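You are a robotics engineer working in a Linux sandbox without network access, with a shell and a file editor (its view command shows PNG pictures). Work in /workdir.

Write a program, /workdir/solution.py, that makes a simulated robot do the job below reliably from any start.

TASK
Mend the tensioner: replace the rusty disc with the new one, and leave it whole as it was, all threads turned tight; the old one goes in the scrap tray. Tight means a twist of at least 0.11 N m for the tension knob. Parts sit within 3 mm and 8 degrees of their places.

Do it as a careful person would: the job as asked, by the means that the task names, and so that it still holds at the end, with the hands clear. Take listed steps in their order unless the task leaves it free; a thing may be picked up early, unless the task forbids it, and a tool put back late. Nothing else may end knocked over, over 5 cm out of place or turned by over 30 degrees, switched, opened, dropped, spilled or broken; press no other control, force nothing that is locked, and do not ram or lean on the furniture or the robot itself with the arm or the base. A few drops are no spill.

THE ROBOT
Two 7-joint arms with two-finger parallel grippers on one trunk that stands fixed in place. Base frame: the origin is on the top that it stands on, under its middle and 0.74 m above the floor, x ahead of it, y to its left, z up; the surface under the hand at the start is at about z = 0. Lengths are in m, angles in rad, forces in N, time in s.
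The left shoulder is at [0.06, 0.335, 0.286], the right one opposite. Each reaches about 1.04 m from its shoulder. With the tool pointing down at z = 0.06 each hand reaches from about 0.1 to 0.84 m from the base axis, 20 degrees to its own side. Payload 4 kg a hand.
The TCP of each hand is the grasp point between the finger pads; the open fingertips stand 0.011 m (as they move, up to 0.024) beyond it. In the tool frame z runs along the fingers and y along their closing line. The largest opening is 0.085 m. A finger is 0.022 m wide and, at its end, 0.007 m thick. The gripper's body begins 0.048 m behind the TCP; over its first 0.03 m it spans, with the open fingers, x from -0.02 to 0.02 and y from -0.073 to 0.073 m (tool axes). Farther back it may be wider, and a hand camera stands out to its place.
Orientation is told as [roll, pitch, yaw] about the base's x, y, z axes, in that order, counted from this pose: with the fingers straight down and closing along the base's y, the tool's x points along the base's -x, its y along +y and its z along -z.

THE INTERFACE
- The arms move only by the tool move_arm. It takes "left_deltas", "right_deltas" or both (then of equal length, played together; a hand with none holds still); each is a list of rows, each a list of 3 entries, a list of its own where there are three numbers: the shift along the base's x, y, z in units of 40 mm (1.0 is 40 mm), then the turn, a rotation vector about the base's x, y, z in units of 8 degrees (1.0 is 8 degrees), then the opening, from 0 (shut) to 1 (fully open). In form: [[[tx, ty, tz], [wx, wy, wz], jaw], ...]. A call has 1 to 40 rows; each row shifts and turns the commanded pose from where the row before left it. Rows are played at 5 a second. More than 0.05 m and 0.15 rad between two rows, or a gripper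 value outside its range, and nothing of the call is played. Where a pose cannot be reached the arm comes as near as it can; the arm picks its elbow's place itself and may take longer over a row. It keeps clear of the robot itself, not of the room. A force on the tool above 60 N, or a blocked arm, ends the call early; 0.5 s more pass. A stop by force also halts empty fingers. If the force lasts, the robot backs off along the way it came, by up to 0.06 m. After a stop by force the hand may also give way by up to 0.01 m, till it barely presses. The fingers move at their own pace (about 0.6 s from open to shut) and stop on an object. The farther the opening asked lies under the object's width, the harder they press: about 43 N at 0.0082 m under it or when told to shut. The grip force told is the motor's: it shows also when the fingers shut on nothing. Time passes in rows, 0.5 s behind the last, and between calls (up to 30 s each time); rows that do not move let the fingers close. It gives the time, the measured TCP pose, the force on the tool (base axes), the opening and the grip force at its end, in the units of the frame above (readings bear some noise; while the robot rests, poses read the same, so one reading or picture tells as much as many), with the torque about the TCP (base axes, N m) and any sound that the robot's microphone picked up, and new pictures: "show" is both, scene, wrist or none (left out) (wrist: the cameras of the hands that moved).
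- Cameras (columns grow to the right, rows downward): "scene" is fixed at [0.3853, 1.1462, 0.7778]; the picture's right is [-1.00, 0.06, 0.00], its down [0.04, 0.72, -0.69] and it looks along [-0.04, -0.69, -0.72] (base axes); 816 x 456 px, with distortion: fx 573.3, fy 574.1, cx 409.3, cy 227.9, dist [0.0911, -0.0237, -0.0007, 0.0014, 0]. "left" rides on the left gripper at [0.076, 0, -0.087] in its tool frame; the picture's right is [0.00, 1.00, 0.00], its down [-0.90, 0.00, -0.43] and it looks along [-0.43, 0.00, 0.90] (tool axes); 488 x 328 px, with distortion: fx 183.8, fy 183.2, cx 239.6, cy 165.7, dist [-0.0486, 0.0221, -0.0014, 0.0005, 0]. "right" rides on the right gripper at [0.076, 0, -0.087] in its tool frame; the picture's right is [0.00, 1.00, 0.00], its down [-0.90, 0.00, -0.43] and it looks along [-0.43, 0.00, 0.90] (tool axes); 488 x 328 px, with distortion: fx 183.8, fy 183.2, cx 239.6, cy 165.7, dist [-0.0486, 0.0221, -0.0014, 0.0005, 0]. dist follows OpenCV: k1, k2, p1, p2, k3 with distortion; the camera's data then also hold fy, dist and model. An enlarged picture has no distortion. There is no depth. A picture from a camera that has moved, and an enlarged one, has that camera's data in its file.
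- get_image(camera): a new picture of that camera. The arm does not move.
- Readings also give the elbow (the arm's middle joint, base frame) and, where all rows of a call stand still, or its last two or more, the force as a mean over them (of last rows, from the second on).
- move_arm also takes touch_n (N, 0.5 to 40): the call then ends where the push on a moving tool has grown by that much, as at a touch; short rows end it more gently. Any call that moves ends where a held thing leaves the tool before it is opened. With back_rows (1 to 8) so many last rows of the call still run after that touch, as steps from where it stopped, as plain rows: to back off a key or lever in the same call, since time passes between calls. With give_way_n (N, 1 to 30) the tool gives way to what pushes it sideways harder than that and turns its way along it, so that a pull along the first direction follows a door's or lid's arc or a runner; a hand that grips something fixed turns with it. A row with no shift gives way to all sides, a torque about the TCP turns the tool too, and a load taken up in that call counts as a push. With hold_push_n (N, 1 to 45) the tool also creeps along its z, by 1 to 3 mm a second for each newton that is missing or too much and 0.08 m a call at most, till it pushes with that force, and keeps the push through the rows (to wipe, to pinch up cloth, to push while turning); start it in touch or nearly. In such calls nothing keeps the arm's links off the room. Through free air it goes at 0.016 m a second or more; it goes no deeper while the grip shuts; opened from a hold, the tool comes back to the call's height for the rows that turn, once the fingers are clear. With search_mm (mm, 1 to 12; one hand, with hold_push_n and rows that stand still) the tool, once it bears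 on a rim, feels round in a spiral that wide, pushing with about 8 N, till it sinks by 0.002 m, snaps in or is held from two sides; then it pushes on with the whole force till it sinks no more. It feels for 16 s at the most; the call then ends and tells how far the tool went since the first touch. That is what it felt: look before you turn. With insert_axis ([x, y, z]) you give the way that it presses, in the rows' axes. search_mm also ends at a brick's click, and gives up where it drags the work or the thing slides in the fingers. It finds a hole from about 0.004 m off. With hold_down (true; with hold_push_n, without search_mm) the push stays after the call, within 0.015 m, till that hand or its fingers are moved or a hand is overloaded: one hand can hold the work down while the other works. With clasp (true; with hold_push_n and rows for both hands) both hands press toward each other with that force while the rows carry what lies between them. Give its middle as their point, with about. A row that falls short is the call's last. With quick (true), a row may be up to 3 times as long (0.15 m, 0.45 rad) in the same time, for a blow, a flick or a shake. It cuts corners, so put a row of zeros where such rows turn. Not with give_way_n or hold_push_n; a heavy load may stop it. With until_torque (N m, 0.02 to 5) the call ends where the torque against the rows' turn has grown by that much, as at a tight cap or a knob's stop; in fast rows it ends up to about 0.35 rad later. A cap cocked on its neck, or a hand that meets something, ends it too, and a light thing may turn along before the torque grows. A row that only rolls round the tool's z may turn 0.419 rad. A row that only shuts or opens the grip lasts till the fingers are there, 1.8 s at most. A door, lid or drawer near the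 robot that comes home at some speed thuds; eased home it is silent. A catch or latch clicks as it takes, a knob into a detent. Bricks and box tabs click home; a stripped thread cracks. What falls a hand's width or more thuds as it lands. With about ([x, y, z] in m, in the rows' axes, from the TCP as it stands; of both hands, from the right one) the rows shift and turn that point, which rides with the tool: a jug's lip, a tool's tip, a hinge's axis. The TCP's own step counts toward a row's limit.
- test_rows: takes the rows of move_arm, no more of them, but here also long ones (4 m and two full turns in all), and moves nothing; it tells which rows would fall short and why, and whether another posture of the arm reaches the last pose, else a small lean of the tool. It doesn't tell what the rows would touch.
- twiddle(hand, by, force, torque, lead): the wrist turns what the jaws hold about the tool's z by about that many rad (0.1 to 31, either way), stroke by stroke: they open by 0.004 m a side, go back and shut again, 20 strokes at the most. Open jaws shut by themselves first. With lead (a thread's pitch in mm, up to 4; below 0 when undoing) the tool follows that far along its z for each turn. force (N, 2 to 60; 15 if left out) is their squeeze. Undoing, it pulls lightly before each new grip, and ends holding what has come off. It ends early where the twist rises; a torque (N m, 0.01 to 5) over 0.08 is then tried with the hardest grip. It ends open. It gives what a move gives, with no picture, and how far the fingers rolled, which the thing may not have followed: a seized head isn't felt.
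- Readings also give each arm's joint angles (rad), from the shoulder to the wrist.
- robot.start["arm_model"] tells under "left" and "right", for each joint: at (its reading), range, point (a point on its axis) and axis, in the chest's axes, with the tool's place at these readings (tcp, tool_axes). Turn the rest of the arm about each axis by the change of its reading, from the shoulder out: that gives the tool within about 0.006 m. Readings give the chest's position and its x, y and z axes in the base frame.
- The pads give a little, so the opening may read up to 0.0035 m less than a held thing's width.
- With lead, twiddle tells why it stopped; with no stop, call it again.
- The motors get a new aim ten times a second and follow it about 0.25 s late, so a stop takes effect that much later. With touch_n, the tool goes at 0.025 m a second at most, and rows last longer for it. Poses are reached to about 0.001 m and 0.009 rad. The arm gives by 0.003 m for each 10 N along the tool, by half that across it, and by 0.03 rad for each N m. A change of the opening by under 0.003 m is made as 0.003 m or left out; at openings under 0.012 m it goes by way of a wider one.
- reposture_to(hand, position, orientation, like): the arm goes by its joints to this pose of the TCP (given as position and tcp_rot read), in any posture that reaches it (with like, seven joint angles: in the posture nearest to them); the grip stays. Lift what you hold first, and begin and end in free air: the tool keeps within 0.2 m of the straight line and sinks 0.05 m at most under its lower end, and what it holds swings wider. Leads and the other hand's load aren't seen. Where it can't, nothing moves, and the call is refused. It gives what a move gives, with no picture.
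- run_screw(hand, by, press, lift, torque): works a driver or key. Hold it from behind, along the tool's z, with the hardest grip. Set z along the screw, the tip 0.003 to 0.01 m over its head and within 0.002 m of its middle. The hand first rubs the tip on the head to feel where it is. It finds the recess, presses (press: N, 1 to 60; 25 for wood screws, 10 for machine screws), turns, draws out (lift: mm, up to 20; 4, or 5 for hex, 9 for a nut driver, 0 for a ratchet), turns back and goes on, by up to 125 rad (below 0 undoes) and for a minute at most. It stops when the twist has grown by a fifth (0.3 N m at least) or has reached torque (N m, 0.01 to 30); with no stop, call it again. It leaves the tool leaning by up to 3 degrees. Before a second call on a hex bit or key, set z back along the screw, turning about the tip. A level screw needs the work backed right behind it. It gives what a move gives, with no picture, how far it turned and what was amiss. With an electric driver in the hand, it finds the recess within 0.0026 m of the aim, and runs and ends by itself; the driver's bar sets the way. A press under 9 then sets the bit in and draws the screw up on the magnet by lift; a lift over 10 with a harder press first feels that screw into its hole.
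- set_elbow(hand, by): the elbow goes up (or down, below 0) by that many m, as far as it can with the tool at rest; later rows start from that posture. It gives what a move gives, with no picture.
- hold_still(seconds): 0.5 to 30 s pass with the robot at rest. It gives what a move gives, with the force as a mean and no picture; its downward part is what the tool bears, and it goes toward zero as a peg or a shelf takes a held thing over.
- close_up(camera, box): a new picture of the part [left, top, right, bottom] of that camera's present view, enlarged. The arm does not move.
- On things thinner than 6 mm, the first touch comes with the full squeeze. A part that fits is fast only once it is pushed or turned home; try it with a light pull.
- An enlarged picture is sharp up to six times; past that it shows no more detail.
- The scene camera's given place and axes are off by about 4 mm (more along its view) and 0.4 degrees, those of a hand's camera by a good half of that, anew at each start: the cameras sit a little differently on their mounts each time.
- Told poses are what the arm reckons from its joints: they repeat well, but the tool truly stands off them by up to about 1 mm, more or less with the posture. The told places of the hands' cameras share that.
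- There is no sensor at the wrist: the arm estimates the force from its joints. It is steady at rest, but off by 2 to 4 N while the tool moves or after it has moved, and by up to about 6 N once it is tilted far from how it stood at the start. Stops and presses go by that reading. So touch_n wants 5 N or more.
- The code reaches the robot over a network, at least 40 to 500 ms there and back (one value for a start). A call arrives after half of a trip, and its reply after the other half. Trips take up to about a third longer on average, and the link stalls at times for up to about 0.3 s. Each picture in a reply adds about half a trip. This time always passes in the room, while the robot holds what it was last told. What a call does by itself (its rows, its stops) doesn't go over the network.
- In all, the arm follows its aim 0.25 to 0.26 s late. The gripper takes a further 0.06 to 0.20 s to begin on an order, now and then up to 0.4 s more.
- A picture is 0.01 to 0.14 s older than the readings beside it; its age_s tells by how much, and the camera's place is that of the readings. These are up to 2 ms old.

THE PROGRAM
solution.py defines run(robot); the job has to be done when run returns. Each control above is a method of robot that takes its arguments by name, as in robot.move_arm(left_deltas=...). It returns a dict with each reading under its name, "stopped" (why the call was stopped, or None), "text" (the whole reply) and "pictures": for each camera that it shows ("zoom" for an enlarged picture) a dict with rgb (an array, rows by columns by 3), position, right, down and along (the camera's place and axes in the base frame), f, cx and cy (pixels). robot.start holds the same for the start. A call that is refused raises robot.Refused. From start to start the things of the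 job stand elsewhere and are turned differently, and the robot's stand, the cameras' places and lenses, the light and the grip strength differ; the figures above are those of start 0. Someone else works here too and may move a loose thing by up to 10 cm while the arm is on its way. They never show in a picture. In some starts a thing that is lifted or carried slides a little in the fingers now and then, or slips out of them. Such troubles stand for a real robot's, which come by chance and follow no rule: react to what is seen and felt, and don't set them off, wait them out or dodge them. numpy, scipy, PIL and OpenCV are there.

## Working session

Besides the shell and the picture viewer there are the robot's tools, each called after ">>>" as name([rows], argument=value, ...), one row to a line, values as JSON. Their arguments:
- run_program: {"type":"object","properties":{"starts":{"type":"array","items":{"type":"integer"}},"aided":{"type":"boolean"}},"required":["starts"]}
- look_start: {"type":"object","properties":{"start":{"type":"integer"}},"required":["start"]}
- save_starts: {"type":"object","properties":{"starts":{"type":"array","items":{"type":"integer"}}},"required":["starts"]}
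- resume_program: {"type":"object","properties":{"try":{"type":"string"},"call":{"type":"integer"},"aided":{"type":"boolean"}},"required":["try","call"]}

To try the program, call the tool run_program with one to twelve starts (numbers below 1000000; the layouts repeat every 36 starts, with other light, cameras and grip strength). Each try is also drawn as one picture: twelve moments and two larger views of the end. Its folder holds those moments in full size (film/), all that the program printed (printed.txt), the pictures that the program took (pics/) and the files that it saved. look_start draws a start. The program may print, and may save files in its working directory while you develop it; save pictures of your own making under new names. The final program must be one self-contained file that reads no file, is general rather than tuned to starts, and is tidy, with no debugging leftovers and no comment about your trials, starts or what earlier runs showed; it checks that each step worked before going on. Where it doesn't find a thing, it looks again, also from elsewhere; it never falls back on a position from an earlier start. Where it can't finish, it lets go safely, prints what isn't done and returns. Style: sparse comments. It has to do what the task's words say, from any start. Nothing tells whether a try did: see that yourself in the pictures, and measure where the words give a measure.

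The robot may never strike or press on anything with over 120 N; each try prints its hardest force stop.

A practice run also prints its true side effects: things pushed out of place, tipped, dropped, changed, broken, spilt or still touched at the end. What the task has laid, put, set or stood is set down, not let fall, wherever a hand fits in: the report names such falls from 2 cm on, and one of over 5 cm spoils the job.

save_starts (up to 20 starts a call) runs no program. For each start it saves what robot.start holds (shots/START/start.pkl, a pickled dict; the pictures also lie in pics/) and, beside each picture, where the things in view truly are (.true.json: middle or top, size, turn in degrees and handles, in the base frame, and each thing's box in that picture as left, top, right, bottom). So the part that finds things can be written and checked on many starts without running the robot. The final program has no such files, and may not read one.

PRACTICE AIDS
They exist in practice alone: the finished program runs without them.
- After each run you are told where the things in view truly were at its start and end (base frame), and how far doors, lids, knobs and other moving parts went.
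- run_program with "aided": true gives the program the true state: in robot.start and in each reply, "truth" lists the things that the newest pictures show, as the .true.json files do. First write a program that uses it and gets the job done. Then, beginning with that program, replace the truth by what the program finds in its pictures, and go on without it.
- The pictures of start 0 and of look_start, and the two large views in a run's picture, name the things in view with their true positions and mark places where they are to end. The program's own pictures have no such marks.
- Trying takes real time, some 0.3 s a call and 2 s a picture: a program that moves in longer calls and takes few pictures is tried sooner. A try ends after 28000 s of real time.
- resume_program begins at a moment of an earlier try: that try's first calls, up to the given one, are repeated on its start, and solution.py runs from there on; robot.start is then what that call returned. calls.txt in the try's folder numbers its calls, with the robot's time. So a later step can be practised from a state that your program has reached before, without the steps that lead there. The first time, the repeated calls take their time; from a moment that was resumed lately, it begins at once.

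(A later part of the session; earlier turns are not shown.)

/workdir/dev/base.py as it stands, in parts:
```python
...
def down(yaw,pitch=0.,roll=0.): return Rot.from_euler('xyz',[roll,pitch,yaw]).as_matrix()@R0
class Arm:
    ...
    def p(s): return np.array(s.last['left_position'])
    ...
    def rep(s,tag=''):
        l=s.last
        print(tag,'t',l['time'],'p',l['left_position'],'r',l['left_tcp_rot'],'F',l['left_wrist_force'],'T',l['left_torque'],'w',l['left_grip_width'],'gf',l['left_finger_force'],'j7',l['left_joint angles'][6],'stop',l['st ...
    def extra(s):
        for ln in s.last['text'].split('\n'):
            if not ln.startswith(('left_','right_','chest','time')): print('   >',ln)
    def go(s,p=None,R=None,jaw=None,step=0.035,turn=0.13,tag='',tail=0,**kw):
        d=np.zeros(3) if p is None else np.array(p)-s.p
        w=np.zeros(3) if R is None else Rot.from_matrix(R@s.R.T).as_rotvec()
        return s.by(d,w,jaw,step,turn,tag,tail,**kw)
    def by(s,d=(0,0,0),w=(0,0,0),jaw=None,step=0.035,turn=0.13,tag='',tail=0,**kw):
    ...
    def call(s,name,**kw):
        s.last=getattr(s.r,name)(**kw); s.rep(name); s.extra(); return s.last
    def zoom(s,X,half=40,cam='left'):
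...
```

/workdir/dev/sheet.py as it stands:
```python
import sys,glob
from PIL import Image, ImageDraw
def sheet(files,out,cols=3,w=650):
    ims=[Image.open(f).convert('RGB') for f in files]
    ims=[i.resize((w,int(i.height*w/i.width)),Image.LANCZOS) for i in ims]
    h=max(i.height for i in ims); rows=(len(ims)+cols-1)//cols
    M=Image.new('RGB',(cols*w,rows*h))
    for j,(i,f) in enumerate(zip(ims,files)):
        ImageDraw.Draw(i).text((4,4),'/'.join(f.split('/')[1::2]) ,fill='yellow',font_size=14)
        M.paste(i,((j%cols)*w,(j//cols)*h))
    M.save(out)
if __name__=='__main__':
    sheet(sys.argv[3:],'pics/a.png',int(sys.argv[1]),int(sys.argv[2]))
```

```bash
cd /workdir; grep -v '^   >' runs/004_start0/printed.txt | cut -c1-170 | head -24; cat runs/004_start0/calls.txt | tail -5;  python3 dev/sheet.py 3 650 runs/004_start0/pics/*left.png
```

```text
 t 3.5 p [0.4703, 0.66, 0.0805] r [-0.002, -0.002, -0.805] F [-2.0, 1.0, 0.5] T [-0.14, -0.46, -0.11] w 0.0853 gf 0.1 j7 -1.457 stop None
 t 5.8 p [0.4706, 0.6594, 0.0428] r [-0.002, -0.002, -0.805] F [-0.5, -0.8, 1.0] T [0.04, -0.05, -0.01] w 0.0853 gf 0.0 j7 -1.44 stop None
touch 0.085 t 12.4 p [0.4701, 0.6594, 0.0196] r [0.0, -0.002, -0.805] F [0.5, -2.1, 1.4] T [0.27, 0.11, 0.09] w 0.0853 gf 0.0 j7 -1.443 stop stopped in row 26 (left hand)
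hold_still t 13.8 p [0.4703, 0.6596, 0.0196] r [0.0, -0.002, -0.805] F [1.0, -1.1, 1.2] T [0.2, 0.09, 0.07] w 0.0853 gf 0.2 j7 -1.443 stop None
 t 15.7 p [0.4696, 0.6597, 0.0412] r [0.0, -0.002, -0.805] F [0.2, 0.3, 1.3] T [0.05, 0.01, -0.09] w 0.0504 gf 0.0 j7 -1.449 stop None
touch 0.05 t 20.0 p [0.4698, 0.6601, 0.0295] r [0.0, -0.002, -0.805] F [-1.7, 0.4, 1.0] T [-0.01, -0.27, -0.13] w 0.0504 gf 0.1 j7 -1.443 stop stopped in row 16 (left han
hold_still t 21.4 p [0.4699, 0.6602, 0.0295] r [0.0, -0.002, -0.805] F [-1.7, 0.4, 0.6] T [0.0, -0.3, -0.13] w 0.0504 gf 0.0 j7 -1.443 stop None
 t 23.9 p [0.4697, 0.6605, 0.0406] r [0.0, -0.002, -0.805] F [-0.7, -2.0, 1.3] T [0.29, -0.14, -0.09] w 0.0344 gf 0.1 j7 -1.445 stop None
touch 0.034 t 27.7 p [0.47, 0.6602, 0.0318] r [0.0, -0.002, -0.805] F [-2.1, -0.2, 2.0] T [0.07, -0.25, -0.04] w 0.0344 gf 0.2 j7 -1.442 stop stopped in row 13 (left hand
hold_still t 29.1 p [0.47, 0.6603, 0.0318] r [0.0, -0.002, -0.805] F [-1.9, -0.2, 1.6] T [0.07, -0.26, -0.05] w 0.0344 gf 0.1 j7 -1.442 stop None
 t 30.9 p [0.4693, 0.66, 0.0418] r [0.0, -0.002, -0.805] F [-1.0, -0.2, 0.0] T [0.08, -0.18, -0.11] w 0.0224 gf 0.0 j7 -1.445 stop None
touch 0.022 t 34.5 p [0.47, 0.6597, 0.0327] r [0.0, -0.002, -0.805] F [-1.2, -2.1, 1.8] T [0.29, -0.25, 0.02] w 0.0224 gf 0.1 j7 -1.442 stop stopped in row 12 (left hand)
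hold_still t 35.9 p [0.47, 0.6598, 0.0327] r [0.0, -0.002, -0.805] F [-1.1, -2.0, 1.4] T [0.28, -0.24, 0.04] w 0.0224 gf 0.1 j7 -1.44 stop None
 t 37.7 p [0.4695, 0.6596, 0.0419] r [0.0, -0.002, -0.805] F [-2.7, -0.6, 1.4] T [0.29, -0.49, 0.0] w 0.0124 gf 0.0 j7 -1.443 stop None
touch 0.012 t 41.5 p [0.4698, 0.66, 0.033] r [0.0, -0.002, -0.805] F [-0.2, -2.1, 1.5] T [0.25, -0.08, 0.05] w 0.012 gf 0.1 j7 -1.438 stop stopped in row 13 (left hand): 
hold_still t 43.0 p [0.4699, 0.6602, 0.033] r [0.0, -0.002, -0.805] F [-0.1, -1.8, 1.1] T [0.24, -0.1, 0.05] w 0.0124 gf 0.0 j7 -1.438 stop None
 t 44.6 p [0.4697, 0.6598, 0.1401] r [0.0, 0.0, -0.805] F [-2.5, -1.6, 0.1] T [0.29, -0.45, -0.01] w 0.0452 gf 0.1 j7 -1.477 stop None
 t 46.4 p [0.5579, 0.5799, 0.14] r [0.0, 0.002, -0.804] F [-0.3, -1.3, -0.1] T [0.13, -0.14, 0.05] w 0.0452 gf 0.0 j7 -1.696 stop None
 t 47.7 p [0.558, 0.5796, 0.0967] r [0.0, -0.002, -0.805] F [-0.7, -0.5, 0.9] T [0.16, -0.09, 0.0] w 0.0452 gf 0.0 j7 -1.676 stop None
 t 49.0 p [0.5578, 0.5806, 0.0952] r [0.0, -0.002, -0.805] F [-1.3, -1.4, -0.1] T [0.34, -0.21, -0.07] w 0.0452 gf 0.0 j7 -1.674 stop None
twiddle t 88.0 p [0.5589, 0.5786, 0.0956] r [-0.004, -0.007, -0.81] F [-0.4, -1.1, 0.3] T [0.17, -0.2, -0.11] w 0.0408 gf 0.1 j7 -1.599 stop None
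[('tensioner plate', [0.525, 0.555, 0.045], -133.0), ('pressure collar', [0.558, 0.58, 0.051], -133.0), ('tension spring', [0.558, 0.58, 0.063], -133.0), ('pressure colla
18 46.4 s move_arm
19 47.7 s move_arm
20 49.0 s move_arm
21 88.0 s twiddle
22 88.4 s get_image
```

View /workdir/pics/a.png

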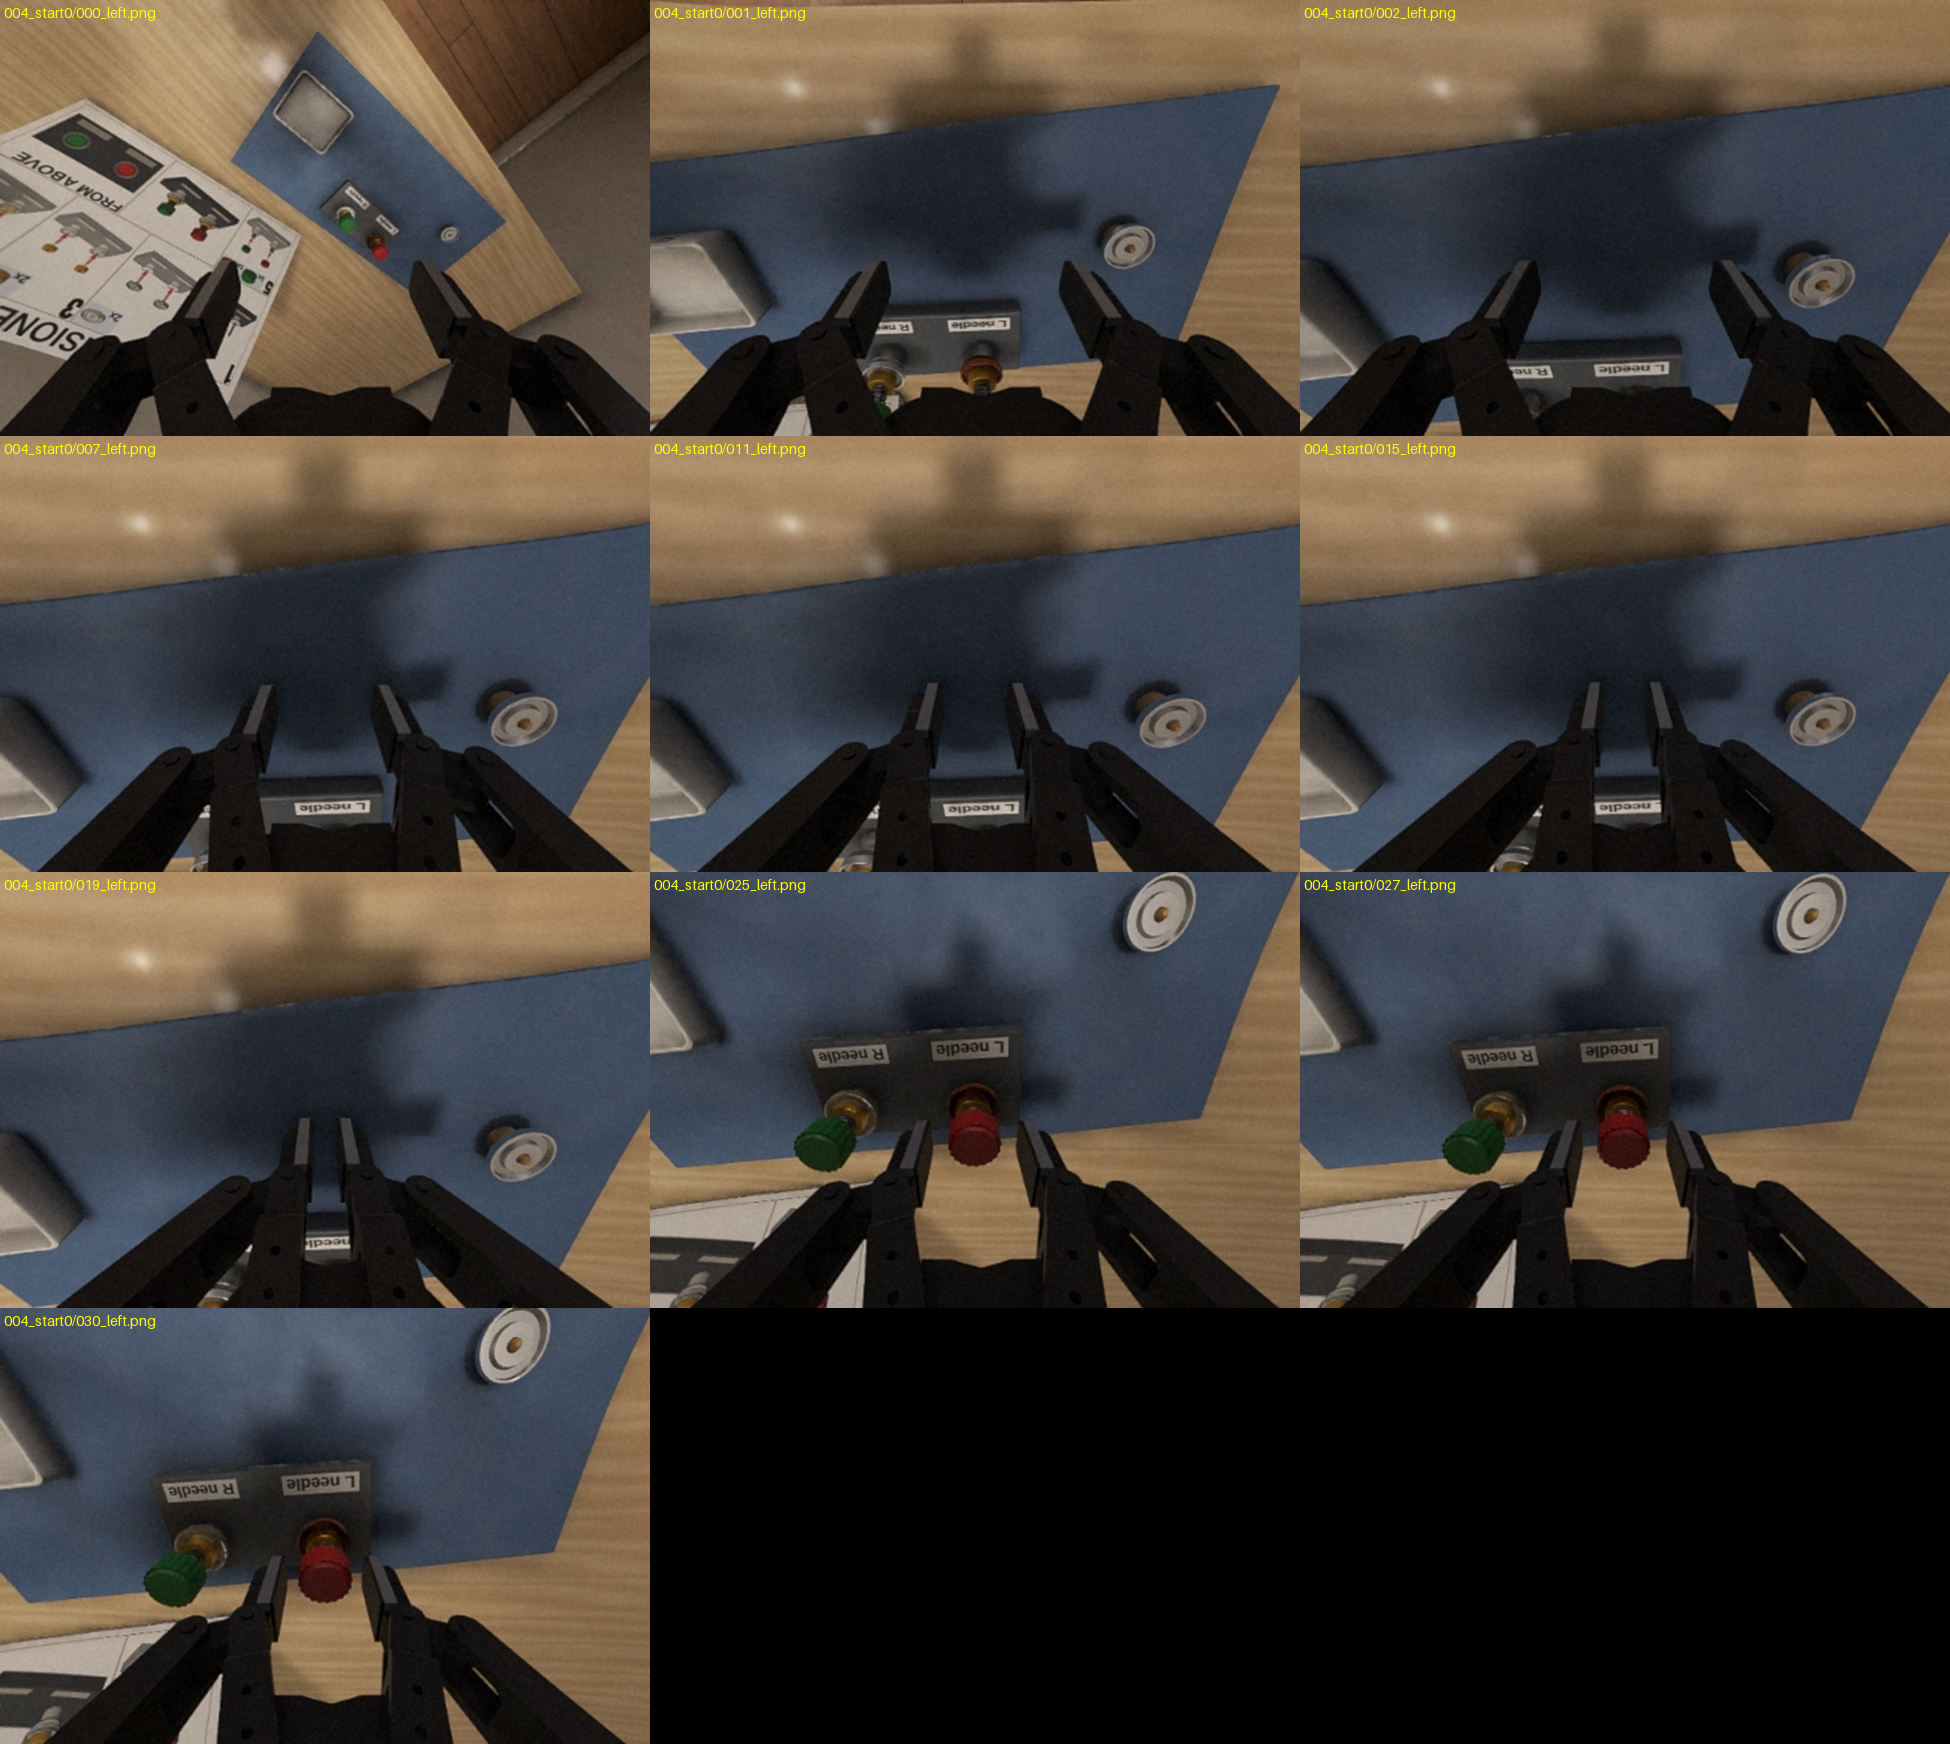

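```bash
cd /workdir; sed -i "s/if not ln.startswith(('left_','right_','chest','time')):/if not ln.startswith(('left_','right_','chest','time','left joints','stopped in')):/; s/'stop',l\['stopped'\])/'stop',(l['stopped'] or '')[:70])/; /print('zoom'/d" dev/base.py
cat >> dev/base.py <<'E'
def tr(robot,names=('tension','pres','rusty','disc')):
    r=robot.get_image(camera='left')
    print('   TRUTH',' | '.join(f"{t['name'][-6:]} {t['centre']} y{t['yaw']} t{t['tilt']} z{t['foot_top_z']}" for t in r['truth'] if 'centre' in t and t['name'].startswith(names) and 'leaf' not in t['name']))
    return r
E
cat dev/base.py > solution.py; cat >> solution.py <<'E'
def run(robot):
    a=Arm(robot)
    a.call('twiddle',hand='left',by=-31,force=15,lead=-1.0)
    tr(robot)
    a.zoom(a.p+[0,0,-0.03],50)
    if a.last['left_grip_width']>0.03:
        a.call('twiddle',hand='left',by=-31,force=15,lead=-1.0)
        tr(robot)
        a.zoom(a.p+[0,0,-0.03],50)
    a.jaw=0.02/0.085
    a.by([0,0,0.02],step=0.004)
    tr(robot)
    a.zoom(a.p+[0,0,-0.04],50)
E
```

```text
(no output)
```

>>> resume_program(try="runs/004_start0", call=21, aided=true)

```text
start 0: the program ran to its end; ended at 237 s after 9 calls; force stops 0; side effects: tu knob red is still touched; picture: runs/005_start0/film.png
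truly, at the start (base frame, m): tensioner plate middle [0.525, 0.556, 0.045], turned -133.0 degrees; disc middle [0.554, 0.726, 0.024], turned -129.0 degrees; pressure collar middle [0.558, 0.58, 0.051], turned -133.0 degrees; tension spring middle [0.558, 0.58, 0.062], turned -133.0 degrees; disc middle [0.504, 0.521, 0.044], turned -133.0 degrees; pressure collar middle [0.504, 0.521, 0.051], turned -133.0 degrees; tension spring middle [0.504, 0.521, 0.062], turned -133.0 degrees; tension knob middle [0.558, 0.58, 0.078], turned -133.0 degrees; tension knob middle [0.504, 0.521, 0.078], turned -133.0 degrees; rusty disc middle [0.558, 0.58, 0.044], turned -133.0 degrees; scrap top [0.342, 0.467, 0.013], turned -129.0 degrees; scrap tray middle [0.342, 0.467, 0.02], turned -129.0 degrees; tensioner leaflet middle [0.518, 0.215, 0.133], turned -126.0 degrees; repair board middle [0.476, 0.583, 0.016], turned -129.0 degrees
truly, at the end (base frame, m): tensioner plate middle [0.529, 0.557, 0.053], turned -132.0 degrees; disc middle [0.554, 0.726, 0.024], turned -129.0 degrees; pressure collar middle [0.56, 0.581, 0.065], turned -132.0 degrees; tension spring middle [0.559, 0.58, 0.076], turned -132.0 degrees; disc middle [0.508, 0.523, 0.048], turned -132.0 degrees; pressure collar middle [0.508, 0.522, 0.054], turned -132.0 degrees; tension spring middle [0.507, 0.521, 0.066], turned -132.0 degrees; tension knob middle [0.558, 0.578, 0.097], turned -30.0 degrees; tension knob middle [0.505, 0.519, 0.081], turned -132.0 degrees; rusty disc middle [0.561, 0.582, 0.058], turned -132.0 degrees; scrap top [0.342, 0.467, 0.013], turned -129.0 degrees; repair board middle [0.476, 0.584, 0.016], turned -129.0 degrees; scrap tray middle [0.342, 0.467, 0.02], turned -129.0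 degrees; tensioner leaflet middle [0.518, 0.215, 0.133], turned -126.0 degrees
twiddle t 160.7 p [0.5582, 0.5784, 0.0975] r [0.0, -0.005, 0.771] F [-0.5, -0.8, -0.6] T [0.23, 0.03, 0.03] w 0.0404 gf 0.0 j7 -2.92 stop 
   > fingers rolled: -14.137
   > strokes: 6
   TRUTH  plate [0.525, 0.555, 0.045] y-133.0 t0 z[0.009, 0.08] | disc [0.554, 0.726, 0.024] y-129.0 t0 z[0.021, 0.027] | collar [0.558, 0.58, 0.051] y-133.0 t0 z[0.047, 0.055] | spring [0.558, 0.58, 0.063] y-133.0 t0 z[0.055, 0.07] | disc [0.504, 0.521, 0.044] y-133.0 t0 z[0.041, 0.047] | collar [0.504, 0.521, 0.051] y-133.0 t0 z[0.047, 0.055] | spring [0.504, 0.521, 0.062] y-133.0 t0 z[0.055, 0.07] | n knob [0.558, 0.579, 0.081] y-39.0 t0 z[0.073, 0.089] | n knob [0.504, 0.521, 0.078] y-133.0 t0 z[0.07, 0.086] | y disc [0.558, 0.58, 0.044] y-133.0 t0 z[0.041, 0.047]
twiddle t 232.5 p [0.5589, 0.5781, 0.0993] r [-0.014, -0.005, 0.766] F [-1.6, -0.7, 0.6] T [0.17, -0.15, -0.1] w 0.04 gf 0.0 j7 -2.896 stop 
   > fingers rolled: -12.566
   > strokes: 5
   TRUTH  plate [0.525, 0.555, 0.045] y-133.0 t0 z[0.009, 0.08] | disc [0.554, 0.726, 0.024] y-129.0 t0 z[0.021, 0.027] | collar [0.559, 0.579, 0.051] y-133.0 t0 z[0.047, 0.055] | spring [0.558, 0.579, 0.063] y-133.0 t0 z[0.055, 0.07] | disc [0.504, 0.521, 0.044] y-133.0 t0 z[0.041, 0.047] | collar [0.504, 0.521, 0.051] y-133.0 t0 z[0.047, 0.055] | spring [0.504, 0.521, 0.062] y-133.0 t0 z[0.055, 0.07] | n knob [0.559, 0.579, 0.083] y-34.0 t0 z[0.075, 0.091] | n knob [0.504, 0.521, 0.078] y-133.0 t0 z[0.07, 0.086] | y disc [0.559, 0.579, 0.044] y-133.0 t0 z[0.041, 0.047]
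 t 235.7 p [0.5576, 0.5777, 0.1162] r [-0.012, -0.004, 0.766] F [-4.8, -1.9, -9.4] T [0.28, -0.52, -0.14] w 0.026 gf 23.9 j7 -2.911 stop 
   TRUTH  plate [0.528, 0.557, 0.052] y-132.0 t6 z[0.008, 0.096] | disc [0.554, 0.726, 0.024] y-129.0 t0 z[0.021, 0.027] | collar [0.56, 0.581, 0.063] y-132.0 t6 z[0.058, 0.068] | spring [0.559, 0.58, 0.075] y-132.0 t6 z[0.066, 0.083] | disc [0.508, 0.522, 0.047] y-132.0 t6 z[0.042, 0.052] | collar [0.507, 0.522, 0.054] y-132.0 t6 z[0.049, 0.059] | spring [0.506, 0.521, 0.065] y-132.0 t6 z[0.057, 0.074] | n knob [0.558, 0.578, 0.095] y-30.0 t6 z[0.085, 0.105] | n knob [0.505, 0.52, 0.081] y-132.0 t6 z[0.071, 0.09] | y disc [0.561, 0.582, 0.056] y-132.0 t6 z[0.051, 0.061]
```

```bash
cd /workdir; cat runs/005_start0/calls.txt | tail -12; cat dev/base.py > solution.py; cat >> solution.py <<'E'
def run(robot):
    a=Arm(robot)
    for k in range(4):
        a.call('twiddle',hand='left',by=-31,force=15,lead=-1.0)
        tr(robot)
        if a.last['left_grip_width']<0.03: break
    a.zoom(a.p+[0,0,-0.03],50)
    a.jaw=0.02/0.085
    a.by([0,0,0.02],step=0.002,touch_n=5)
    tr(robot)
    a.zoom(a.p+[0,0,-0.04],50)
E
```

```text
19 47.7 s move_arm
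20 49.0 s move_arm
21 88.0 s twiddle
22 160.7 s twiddle
23 161.1 s get_image
24 161.8 s close_up
25 232.5 s twiddle
26 233.0 s get_image
27 233.6 s close_up
28 235.7 s move_arm
29 236.2 s get_image
30 236.8 s close_up
```

>>> resume_program(try="runs/005_start0", call=25, aided=true)

```text
start 0: the program ran to its end; ended at 273 s after 6 calls; force stops 0; side effects: tu knob red is still touched; picture: runs/006_start0/film.png
truly, at the start (base frame, m): tensioner plate middle [0.525, 0.556, 0.045], turned -133.0 degrees; disc middle [0.554, 0.726, 0.024], turned -129.0 degrees; pressure collar middle [0.558, 0.58, 0.051], turned -133.0 degrees; tension spring middle [0.558, 0.58, 0.062], turned -133.0 degrees; disc middle [0.504, 0.521, 0.044], turned -133.0 degrees; pressure collar middle [0.504, 0.521, 0.051], turned -133.0 degrees; tension spring middle [0.504, 0.521, 0.062], turned -133.0 degrees; tension knob middle [0.558, 0.58, 0.078], turned -133.0 degrees; tension knob middle [0.504, 0.521, 0.078], turned -133.0 degrees; rusty disc middle [0.558, 0.58, 0.044], turned -133.0 degrees; scrap top [0.342, 0.467, 0.013], turned -129.0 degrees; scrap tray middle [0.342, 0.467, 0.02], turned -129.0 degrees; tensioner leaflet middle [0.518, 0.215, 0.133], turned -126.0 degrees; repair board middle [0.476, 0.583, 0.016], turned -129.0 degrees
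truly, at the end (base frame, m): tensioner plate middle [0.526, 0.555, 0.045], turned -133.0 degrees; disc middle [0.553, 0.726, 0.024], turned -129.0 degrees; pressure collar middle [0.559, 0.579, 0.051], turned -133.0 degrees; tension spring middle [0.559, 0.579, 0.063], turned -133.0 degrees; disc middle [0.504, 0.52, 0.044], turned -133.0 degrees; pressure collar middle [0.504, 0.52, 0.051], turned -133.0 degrees; tension spring middle [0.504, 0.521, 0.062], turned -133.0 degrees; tension knob middle [0.559, 0.579, 0.109], turned -29.0 degrees; tension knob middle [0.504, 0.52, 0.078], turned -133.0 degrees; rusty disc middle [0.559, 0.579, 0.044], turned -133.0 degrees; scrap top [0.342, 0.467, 0.013], turned -129.0 degrees; repair board middle [0.475, 0.584, 0.016], turned -129.0 degrees; scrap tray middle [0.342, 0.467, 0.02], turned -129.0 degrees; tensioner leaflet middle [0.518, 0.215, 0.133], turned -126.0 degrees
twiddle t 267.5 p [0.559, 0.5778, 0.1046] r [-0.004, -0.007, 0.761] F [-1.7, -0.5, 1.4] T [0.09, -0.23, -0.16] w 0.0256 gf 42.8 j7 -2.902 stop it has come off its thread and is still held
   > fingers rolled: -6.283
   > strokes: 3
   > stopped: it has come off its thread and is still held
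   TRUTH  plate [0.526, 0.555, 0.045] y-133.0 t0 z[0.009, 0.08] | disc [0.553, 0.726, 0.024] y-129.0 t0 z[0.021, 0.027] | collar [0.559, 0.579, 0.051] y-133.0 t0 z[0.047, 0.055] | spring [0.559, 0.579, 0.063] y-133.0 t0 z[0.055, 0.07] | disc [0.504, 0.52, 0.044] y-133.0 t0 z[0.041, 0.047] | collar [0.504, 0.52, 0.051] y-133.0 t0 z[0.047, 0.055] | spring [0.504, 0.521, 0.062] y-133.0 t0 z[0.055, 0.07] | n knob [0.558, 0.578, 0.088] y-29.0 t1 z[0.08, 0.097] | n knob [0.504, 0.52, 0.078] y-133.0 t0 z[0.07, 0.086] | y disc [0.559, 0.579, 0.044] y-133.0 t0 z[0.041, 0.047]
 t 271.6 p [0.5591, 0.5783, 0.1255] r [-0.004, -0.007, 0.761] F [-0.6, -1.5, 0.1] T [0.2, -0.12, -0.18] w 0.0256 gf 26.7 j7 -2.92 stop 
   TRUTH  plate [0.526, 0.555, 0.045] y-133.0 t0 z[0.009, 0.08] | disc [0.553, 0.726, 0.024] y-129.0 t0 z[0.021, 0.027] | collar [0.559, 0.579, 0.051] y-133.0 t0 z[0.047, 0.055] | spring [0.559, 0.579, 0.063] y-133.0 t0 z[0.055, 0.07] | disc [0.504, 0.52, 0.044] y-133.0 t0 z[0.041, 0.047] | collar [0.504, 0.52, 0.051] y-133.0 t0 z[0.047, 0.055] | spring [0.504, 0.521, 0.062] y-133.0 t0 z[0.055, 0.07] | n knob [0.559, 0.579, 0.109] y-29.0 t1 z[0.101, 0.118] | n knob [0.504, 0.52, 0.078] y-133.0 t0 z[0.07, 0.086] | y disc [0.559, 0.579, 0.044] y-133.0 t0 z[0.041, 0.047]
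```

```bash
cd /workdir; ls runs; tail -7 runs/006_start0/calls.txt; python3 dev/sheet.py 2 600 runs/006_start0/pics/*zoom.png
```

```text
003_start0
004_start0
005_start0
006_start0
25 232.5 s twiddle
26 267.5 s twiddle
27 267.9 s get_image
28 268.5 s close_up
29 271.6 s move_arm
30 272.0 s get_image
31 272.6 s close_up
```

View /workdir/pics/a.png

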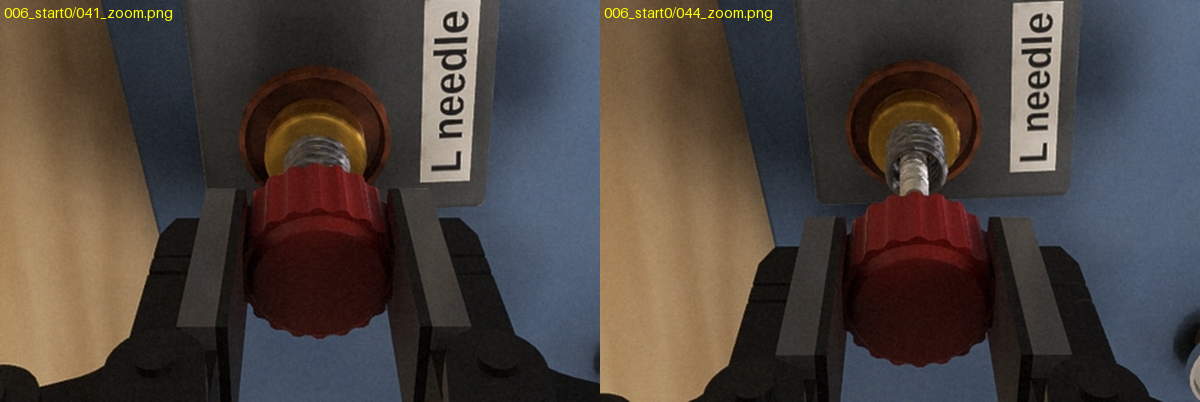

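```bash
cd /workdir; cat dev/base.py > solution.py; cat >> solution.py <<'E'
def tip(w): return 0.0106+ (np.sqrt(0.05715**2-(w/2-0.0046)**2)-0.0428)*0.94
def run(robot):
    a=Arm(robot)
    a.jaw=0.02/0.085
    P=np.array([0.5588,0.5790,0])
    B=np.array([0.476,0.583,0])+0.07*np.array([-0.777,0.629,0]); L=np.array([0.629,0.777,0])
    Z=lambda z:np.array([0,0,z])
    R=down(-0.8)
    def put(S,z,w):
        a.go(S+Z(0.125),R)
        a.go(S+Z(z+0.005))
        a.by(Z(-0.01),step=0.001,touch_n=5,tag='put')
        a.by(jaw=(w+0.012)/0.085,tail=2)
        a.go(S+Z(0.07))
        a.zoom(S+Z(0.015),27)
        a.go(S+Z(0.125))
    def get(S,z,w,sq=0.004):
        a.go(S+Z(0.125),R,jaw=(w+0.014)/0.085)
        a.zoom(S+Z(0.06),35)
        a.go(S+Z(z),step=0.01)
        a.zoom(S+Z(z-0.02),35)
        a.by(jaw=(w-sq)/0.085,tail=2,tag='grip')
        a.zoom(S+Z(z-0.02),35)
        a.go(S+Z(0.125),step=0.004,touch_n=8,tag='lift')
        a.zoom(S+Z(0.09),45)
        tr(robot)
    put(B-0.04*L,0.009+0.0235+0.001,0.026)
    get(P,0.057+0.024,0.014)
    put(B+0.02*L,0.009+0.026,0.014)
    get(P,0.048+0.0237,0.021)
    put(B+0.08*L,0.009+0.0247,0.021)
    get(P,0.0415+0.0228,0.034)
    R=down(np.radians(-129+90))
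    put(np.array([0.342,0.467,0]),0.013+0.0233,0.034)
    R=down(-0.8)
    get(np.array([0.5535,0.726,0]),0.0205+0.0228,0.034)
    a.go(P+Z(0.125))
    a.zoom(P+Z(0.09),45)
    a.go(P+Z(0.106))
    a.zoom(P+Z(0.08),35)
E
```

```text
(no output)
```

>>> resume_program(try="runs/006_start0", call=29, aided=true)

```text
start 0: the program ran to its end; ended at 378 s after 68 calls; force stops 0; side effects: tu disc red is still touched; picture: runs/007_start0/film.png
truly, at the start (base frame, m): tensioner plate middle [0.525, 0.556, 0.045], turned -133.0 degrees; disc middle [0.554, 0.726, 0.024], turned -129.0 degrees; pressure collar middle [0.558, 0.58, 0.051], turned -133.0 degrees; tension spring middle [0.558, 0.58, 0.062], turned -133.0 degrees; disc middle [0.504, 0.521, 0.044], turned -133.0 degrees; pressure collar middle [0.504, 0.521, 0.051], turned -133.0 degrees; tension spring middle [0.504, 0.521, 0.062], turned -133.0 degrees; tension knob middle [0.558, 0.58, 0.078], turned -133.0 degrees; tension knob middle [0.504, 0.521, 0.078], turned -133.0 degrees; rusty disc middle [0.558, 0.58, 0.044], turned -133.0 degrees; scrap top [0.342, 0.467, 0.013], turned -129.0 degrees; scrap tray middle [0.342, 0.467, 0.02], turned -129.0 degrees; tensioner leaflet middle [0.518, 0.215, 0.133], turned -126.0 degrees; repair board middle [0.476, 0.583, 0.016], turned -129.0 degrees
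truly, at the end (base frame, m): tensioner plate middle [0.526, 0.555, 0.045], turned -133.0 degrees; disc middle [0.56, 0.579, 0.088], turned -129.0 degrees; pressure collar middle [0.472, 0.69, 0.013], turned -133.0 degrees; tension spring middle [0.435, 0.643, 0.017], turned -133.0 degrees; disc middle [0.504, 0.521, 0.044], turned -133.0 degrees; pressure collar middle [0.504, 0.521, 0.051], turned -133.0 degrees; tension spring middle [0.504, 0.521, 0.062], turned -133.0 degrees; tension knob middle [0.396, 0.596, 0.017], turned -118.0 degrees; tension knob middle [0.504, 0.521, 0.078], turned -133.0 degrees; rusty disc middle [0.342, 0.466, 0.016], turned -126.0 degrees; scrap top [0.342, 0.467, 0.013], turned -129.0 degrees; repair board middle [0.475, 0.584, 0.016], turned -129.0 degrees; scrap tray middle [0.342, 0.467, 0.02], turned -129.0 degrees; tensioner leaflet middle [0.518, 0.215, 0.133], turned -126.0 degrees
0.504, 0.521, 0.062] y-133.0 t0 z[0.055, 0.07] | n knob [0.396, 0.596, 0.017] y-118.0 t0 z[0.009, 0.025] | n knob [0.504, 0.521, 0.078] y-133.0 t0 z[0.07, 0.086] | y disc [0.559, 0.579, 0.105] y-133.0 t0 z[0.102, 0.108]
 t 346.7 p [0.3429, 0.4672, 0.1251] r [0.002, -0.007, -0.69] F [-1.5, -1.8, 0.6] T [0.38, -0.26, 0.06] w 0.034 gf 16.5 j7 -1.599 stop 
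 t 348.4 p [0.3413, 0.4671, 0.041] r [0.0, -0.007, -0.681] F [-0.4, 0.2, 1.1] T [0.05, -0.12, -0.14] w 0.034 gf 16.3 j7 -1.349 stop 
put t 350.9 p [0.3418, 0.4667, 0.0366] r [-0.002, -0.007, -0.681] F [-0.3, -0.3, -0.6] T [0.01, -0.09, -0.08] w 0.034 gf 16.8 j7 -1.337 stop stopped in row 8 (left hand): the force on the tool changed by as much
 t 353.4 p [0.341, 0.4668, 0.0367] r [0.0, -0.007, -0.681] F [-0.6, -0.5, 1.0] T [0.09, -0.17, -0.06] w 0.046 gf 0.1 j7 -1.333 stop 
 t 354.5 p [0.3418, 0.4672, 0.0696] r [0.0, -0.007, -0.681] F [0.8, -0.8, 1.3] T [0.15, 0.1, -0.13] w 0.046 gf 0.1 j7 -1.428 stop 
 t 356.5 p [0.3413, 0.4664, 0.1253] r [0.002, -0.007, -0.681] F [1.8, -1.3, -0.3] T [0.24, 0.26, -0.18] w 0.046 gf 0.1 j7 -1.593 stop 
 t 359.7 p [0.5548, 0.7263, 0.1257] r [-0.004, 0.002, -0.803] F [0.2, -0.5, 0.7] T [0.1, 0.03, -0.15] w 0.0492 gf 0.1 j7 -1.403 stop 
 t 363.0 p [0.5531, 0.7263, 0.042] r [-0.003, 0.003, -0.801] F [-0.9, -1.2, 0.2] T [0.18, -0.29, 0.0] w 0.0492 gf 0.1 j7 -1.368 stop 
grip t 365.9 p [0.5532, 0.7262, 0.0423] r [-0.003, 0.002, -0.801] F [-0.9, -1.4, 0.3] T [0.2, -0.27, -0.01] w 0.0335 gf 17.2 j7 -1.368 stop 
lift t 371.6 p [0.5532, 0.7264, 0.1243] r [-0.003, 0.003, -0.801] F [-0.1, -1.3, -0.2] T [0.07, -0.02, -0.19] w 0.0335 gf 16.0 j7 -1.403 stop 
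   TRUTH  plate [0.526, 0.555, 0.045] y-133.0 t0 z[0.009, 0.08] | disc [0.553, 0.726, 0.105] y-129.0 t1 z[0.102, 0.109] | collar [0.472, 0.69, 0.013] y-133.0 t0 z[0.009, 0.017] | spring [0.435, 0.643, 0.017] y-133.0 t0 z[0.009, 0.024] | disc [0.504, 0.521, 0.044] y-133.0 t0 z[0.041, 0.047] | collar [0.504, 0.521, 0.051] y-133.0 t0 z[0.047, 0.055] | spring [0.504, 0.521, 0.062] y-133.0 t0 z[0.055, 0.07] | n knob [0.396, 0.596, 0.017] y-118.0 t0 z[0.009, 0.025] | n knob [0.504, 0.521, 0.078] y-133.0 t0 z[0.07, 0.086] | y disc [0.342, 0.466, 0.016] y-126.0 t0 z[0.013, 0.019]
 t 374.9 p [0.5578, 0.5787, 0.1241] r [-0.003, 0.005, -0.801] F [0.4, -0.5, 0.3] T [0.12, 0.05, -0.22] w 0.0335 gf 16.6 j7 -1.545 stop 
 t 376.7 p [0.56, 0.5794, 0.1067] r [-0.004, 0.002, -0.803] F [1.0, -0.4, 0.4] T [0.17, 0.08, -0.18] w 0.0335 gf 16.3 j7 -1.534 stop
```

```bash
cd /workdir; cut -c1-420 runs/007_start0/printed.txt | grep -E "put|grip|lift|TRUTH"; python3 dev/sheet.py 5 390 runs/007_start0/pics/*zoom.png
```

```text
put t 279.4 p [0.3967, 0.5951, 0.0336] r [0.0, -0.002, -0.799] F [-1.3, -1.7, -0.1] T [0.33, -0.11, -0.08] w 0.0256 gf 26.2 j7 -1.187 stop stopped in row 8 (left hand): the force on the tool changed by as much
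grip t 291.1 p [0.5577, 0.5792, 0.0822] r [-0.002, 0.002, -0.798] F [-1.7, -2.4, 2.7] T [0.42, -0.24, 0.12] w 0.014 gf 19.0 j7 -1.532 stop 
lift t 294.8 p [0.559, 0.5796, 0.1251] r [-0.002, 0.002, -0.798] F [-1.7, -1.6, 1.9] T [0.35, -0.21, -0.24] w 0.014 gf 19.4 j7 -1.559 stop 
   TRUTH  plate [0.526, 0.555, 0.045] y-133.0 t0 z[0.009, 0.08] | disc [0.553, 0.726, 0.024] y-129.0 t0 z[0.021, 0.027] | collar [0.559, 0.579, 0.051] y-133.0 t0 z[0.047, 0.055] | spring [0.559, 0.579, 0.105] y-133.0 t0 z[0.097, 0.113] | disc [0.504, 0.52, 0.044] y-133.0 t0 z[0.041, 0.047] | collar [0.504, 0.52, 0.051] y-133.0 t0 z[0.047, 0.055] | spring [0.504, 0.521, 0.062] y-133.0 t0 z[0.055, 0.07] | n knob [0.396
put t 301.5 p [0.4348, 0.6432, 0.0359] r [-0.002, 0.001, -0.798] F [-1.0, -1.5, 2.0] T [0.11, -0.13, 0.01] w 0.014 gf 19.3 j7 -1.211 stop stopped in row 6 (left hand): the force on the tool changed by as much
grip t 313.4 p [0.5584, 0.5789, 0.0719] r [-0.002, 0.001, -0.798] F [-1.6, -0.4, 1.8] T [0.09, -0.39, -0.08] w 0.022 gf 20.7 j7 -1.525 stop 
lift t 317.8 p [0.5586, 0.5792, 0.1256] r [-0.002, 0.001, -0.798] F [-0.1, 0.0, 0.2] T [0.08, -0.09, -0.18] w 0.022 gf 20.7 j7 -1.555 stop 
   TRUTH  plate [0.526, 0.555, 0.045] y-133.0 t0 z[0.009, 0.08] | disc [0.553, 0.726, 0.024] y-129.0 t0 z[0.021, 0.027] | collar [0.559, 0.579, 0.104] y-133.0 t0 z[0.1, 0.108] | spring [0.435, 0.643, 0.017] y-133.0 t0 z[0.009, 0.024] | disc [0.504, 0.52, 0.044] y-133.0 t0 z[0.041, 0.047] | collar [0.504, 0.52, 0.051] y-133.0 t0 z[0.047, 0.055] | spring [0.504, 0.521, 0.062] y-133.0 t0 z[0.055, 0.07] | n knob [0.396, 
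put t 325.2 p [0.4721, 0.6899, 0.0339] r [0.004, -0.003, -0.799] F [-0.7, -2.4, 2.0] T [0.37, -0.27, -0.06] w 0.022 gf 20.8 j7 -1.236 stop stopped in row 8 (left hand): the force on the tool changed by as much
grip t 337.7 p [0.5594, 0.5792, 0.0645] r [-0.002, 0.005, -0.799] F [-0.4, -0.3, 1.0] T [0.03, -0.22, -0.07] w 0.034 gf 16.5 j7 -1.524 stop 
lift t 342.4 p [0.5596, 0.5794, 0.126] r [-0.002, 0.005, -0.799] F [-0.4, 0.9, -1.5] T [-0.12, -0.06, -0.25] w 0.034 gf 16.9 j7 -1.559 stop 
   TRUTH  plate [0.526, 0.555, 0.045] y-133.0 t0 z[0.009, 0.08] | disc [0.553, 0.726, 0.024] y-129.0 t0 z[0.021, 0.027] | collar [0.472, 0.69, 0.013] y-133.0 t0 z[0.009, 0.017] | spring [0.435, 0.643, 0.017] y-133.0 t0 z[0.009, 0.024] | disc [0.504, 0.521, 0.044] y-133.0 t0 z[0.041, 0.047] | collar [0.504, 0.521, 0.051] y-133.0 t0 z[0.047, 0.055] | spring [0.504, 0.521, 0.062] y-133.0 t0 z[0.055, 0.07] | n knob [0.39
put t 350.9 p [0.3418, 0.4667, 0.0366] r [-0.002, -0.007, -0.681] F [-0.3, -0.3, -0.6] T [0.01, -0.09, -0.08] w 0.034 gf 16.8 j7 -1.337 stop stopped in row 8 (left hand): the force on the tool changed by as much
grip t 365.9 p [0.5532, 0.7262, 0.0423] r [-0.003, 0.002, -0.801] F [-0.9, -1.4, 0.3] T [0.2, -0.27, -0.01] w 0.0335 gf 17.2 j7 -1.368 stop 
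lift t 371.6 p [0.5532, 0.7264, 0.1243] r [-0.003, 0.003, -0.801] F [-0.1, -1.3, -0.2] T [0.07, -0.02, -0.19] w 0.0335 gf 16.0 j7 -1.403 stop 
   TRUTH  plate [0.526, 0.555, 0.045] y-133.0 t0 z[0.009, 0.08] | disc [0.553, 0.726, 0.105] y-129.0 t1 z[0.102, 0.109] | collar [0.472, 0.69, 0.013] y-133.0 t0 z[0.009, 0.017] | spring [0.435, 0.643, 0.017] y-133.0 t0 z[0.009, 0.024] | disc [0.504, 0.521, 0.044] y-133.0 t0 z[0.041, 0.047] | collar [0.504, 0.521, 0.051] y-133.0 t0 z[0.047, 0.055] | spring [0.504, 0.521, 0.062] y-133.0 t0 z[0.055, 0.07] | n knob [0.39
```

View /workdir/pics/a.png

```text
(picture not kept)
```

```bash
cd /workdir; tail -3 runs/007_start0/calls.txt; cat dev/base.py > solution.py; cat >> solution.py <<'E'
def run(robot):
    a=Arm(robot)
    a.jaw=0.030/0.085
    P=np.array([0.5588,0.5790,0])
    B=np.array([0.476,0.583,0])+0.07*np.array([-0.777,0.629,0]); L=np.array([0.629,0.777,0])
    Z=lambda z:np.array([0,0,z])
    R=down(-0.8)
    def pp(tag): print(tag,np.round((a.p-P)*1000,1),a.last['left_tcp_rot'],a.last['left_wrist_force'],a.last['left_torque'],a.last['left_grip_width'],(a.last['stopped'] or '')[:40])
    a.rep=pp
    for k in range(6): a.by([-0.0003,0,0],tag='-x')
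    for k in range(6): a.by([0.0003,0,0],tag='+x')
    for k in range(4): a.by([0,-0.0003,0],tag='-y')
    for k in range(4): a.by([0,0.0003,0],tag='+y')
    a.call('hold_still',seconds=3)
    def fine(T):
        for k in range(5):
            if np.linalg.norm((T-a.p)[:2])<0.00025: break
            a.by(0.8*(T-a.p),tag='fine')
    def mount(z0,z1,w):
        a.go(P+Z(z0+0.012),R,tag='over'); a.go(P+Z(z0),step=0.003,tag='near'); fine(P+Z(z0))
        a.by(Z(-0.008),step=0.001,touch_n=5,tag='in')
        a.zoom(P+Z(0.08),35)
        a.by(Z(z1-0.003-a.p[2]),step=0.002,touch_n=6,tag='down')
        a.by(jaw=(w+0.012)/0.085,tail=2,tag='open')
        a.go(P+Z(0.125),tag='up'); a.zoom(P+Z(0.06),35); tr(robot,('disc','pres','tension s','tension k'))
    def get(S,z,w,sq=0.004):
        a.go(S+Z(0.125),R,jaw=(w+0.014)/0.085)
        a.go(S+Z(z+0.01)); a.go(S+Z(z),step=0.003)
        a.by(jaw=(w-sq)/0.085,tail=2,tag='grip')
        a.go(S+Z(0.125),tag='lift')
    mount(0.1045,0.0635,0.034)
    get(np.array([0.472,0.690,0]),0.034,0.022); mount(0.1065,0.072,0.022)
    get(np.array([0.435,0.643,0]),0.036,0.014); mount(0.1085,0.082,0.014)
    get(np.array([0.396,0.596,0]),0.034,0.026)
    a.go(P+Z(0.125),R,tag='over'); a.go(P+Z(0.107),step=0.003,tag='near'); fine(P+Z(0.107))
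    a.by(Z(-0.012),step=0.001,touch_n=5,tag='in')
    a.zoom(P+Z(0.08),35); tr(robot,('tension k',))
    for k in range(5):
        a.call('twiddle',hand='left',by=31,force=15,lead=1.0,torque=0.16)
        tr(robot,('tension k','tensioner'))
        if a.last['stopped']: break
    a.zoom(P+Z(0.07),35)
    a.go(P+Z(0.15))
E
```

```text
95 375.3 s close_up
96 376.7 s move_arm
97 377.2 s close_up
```

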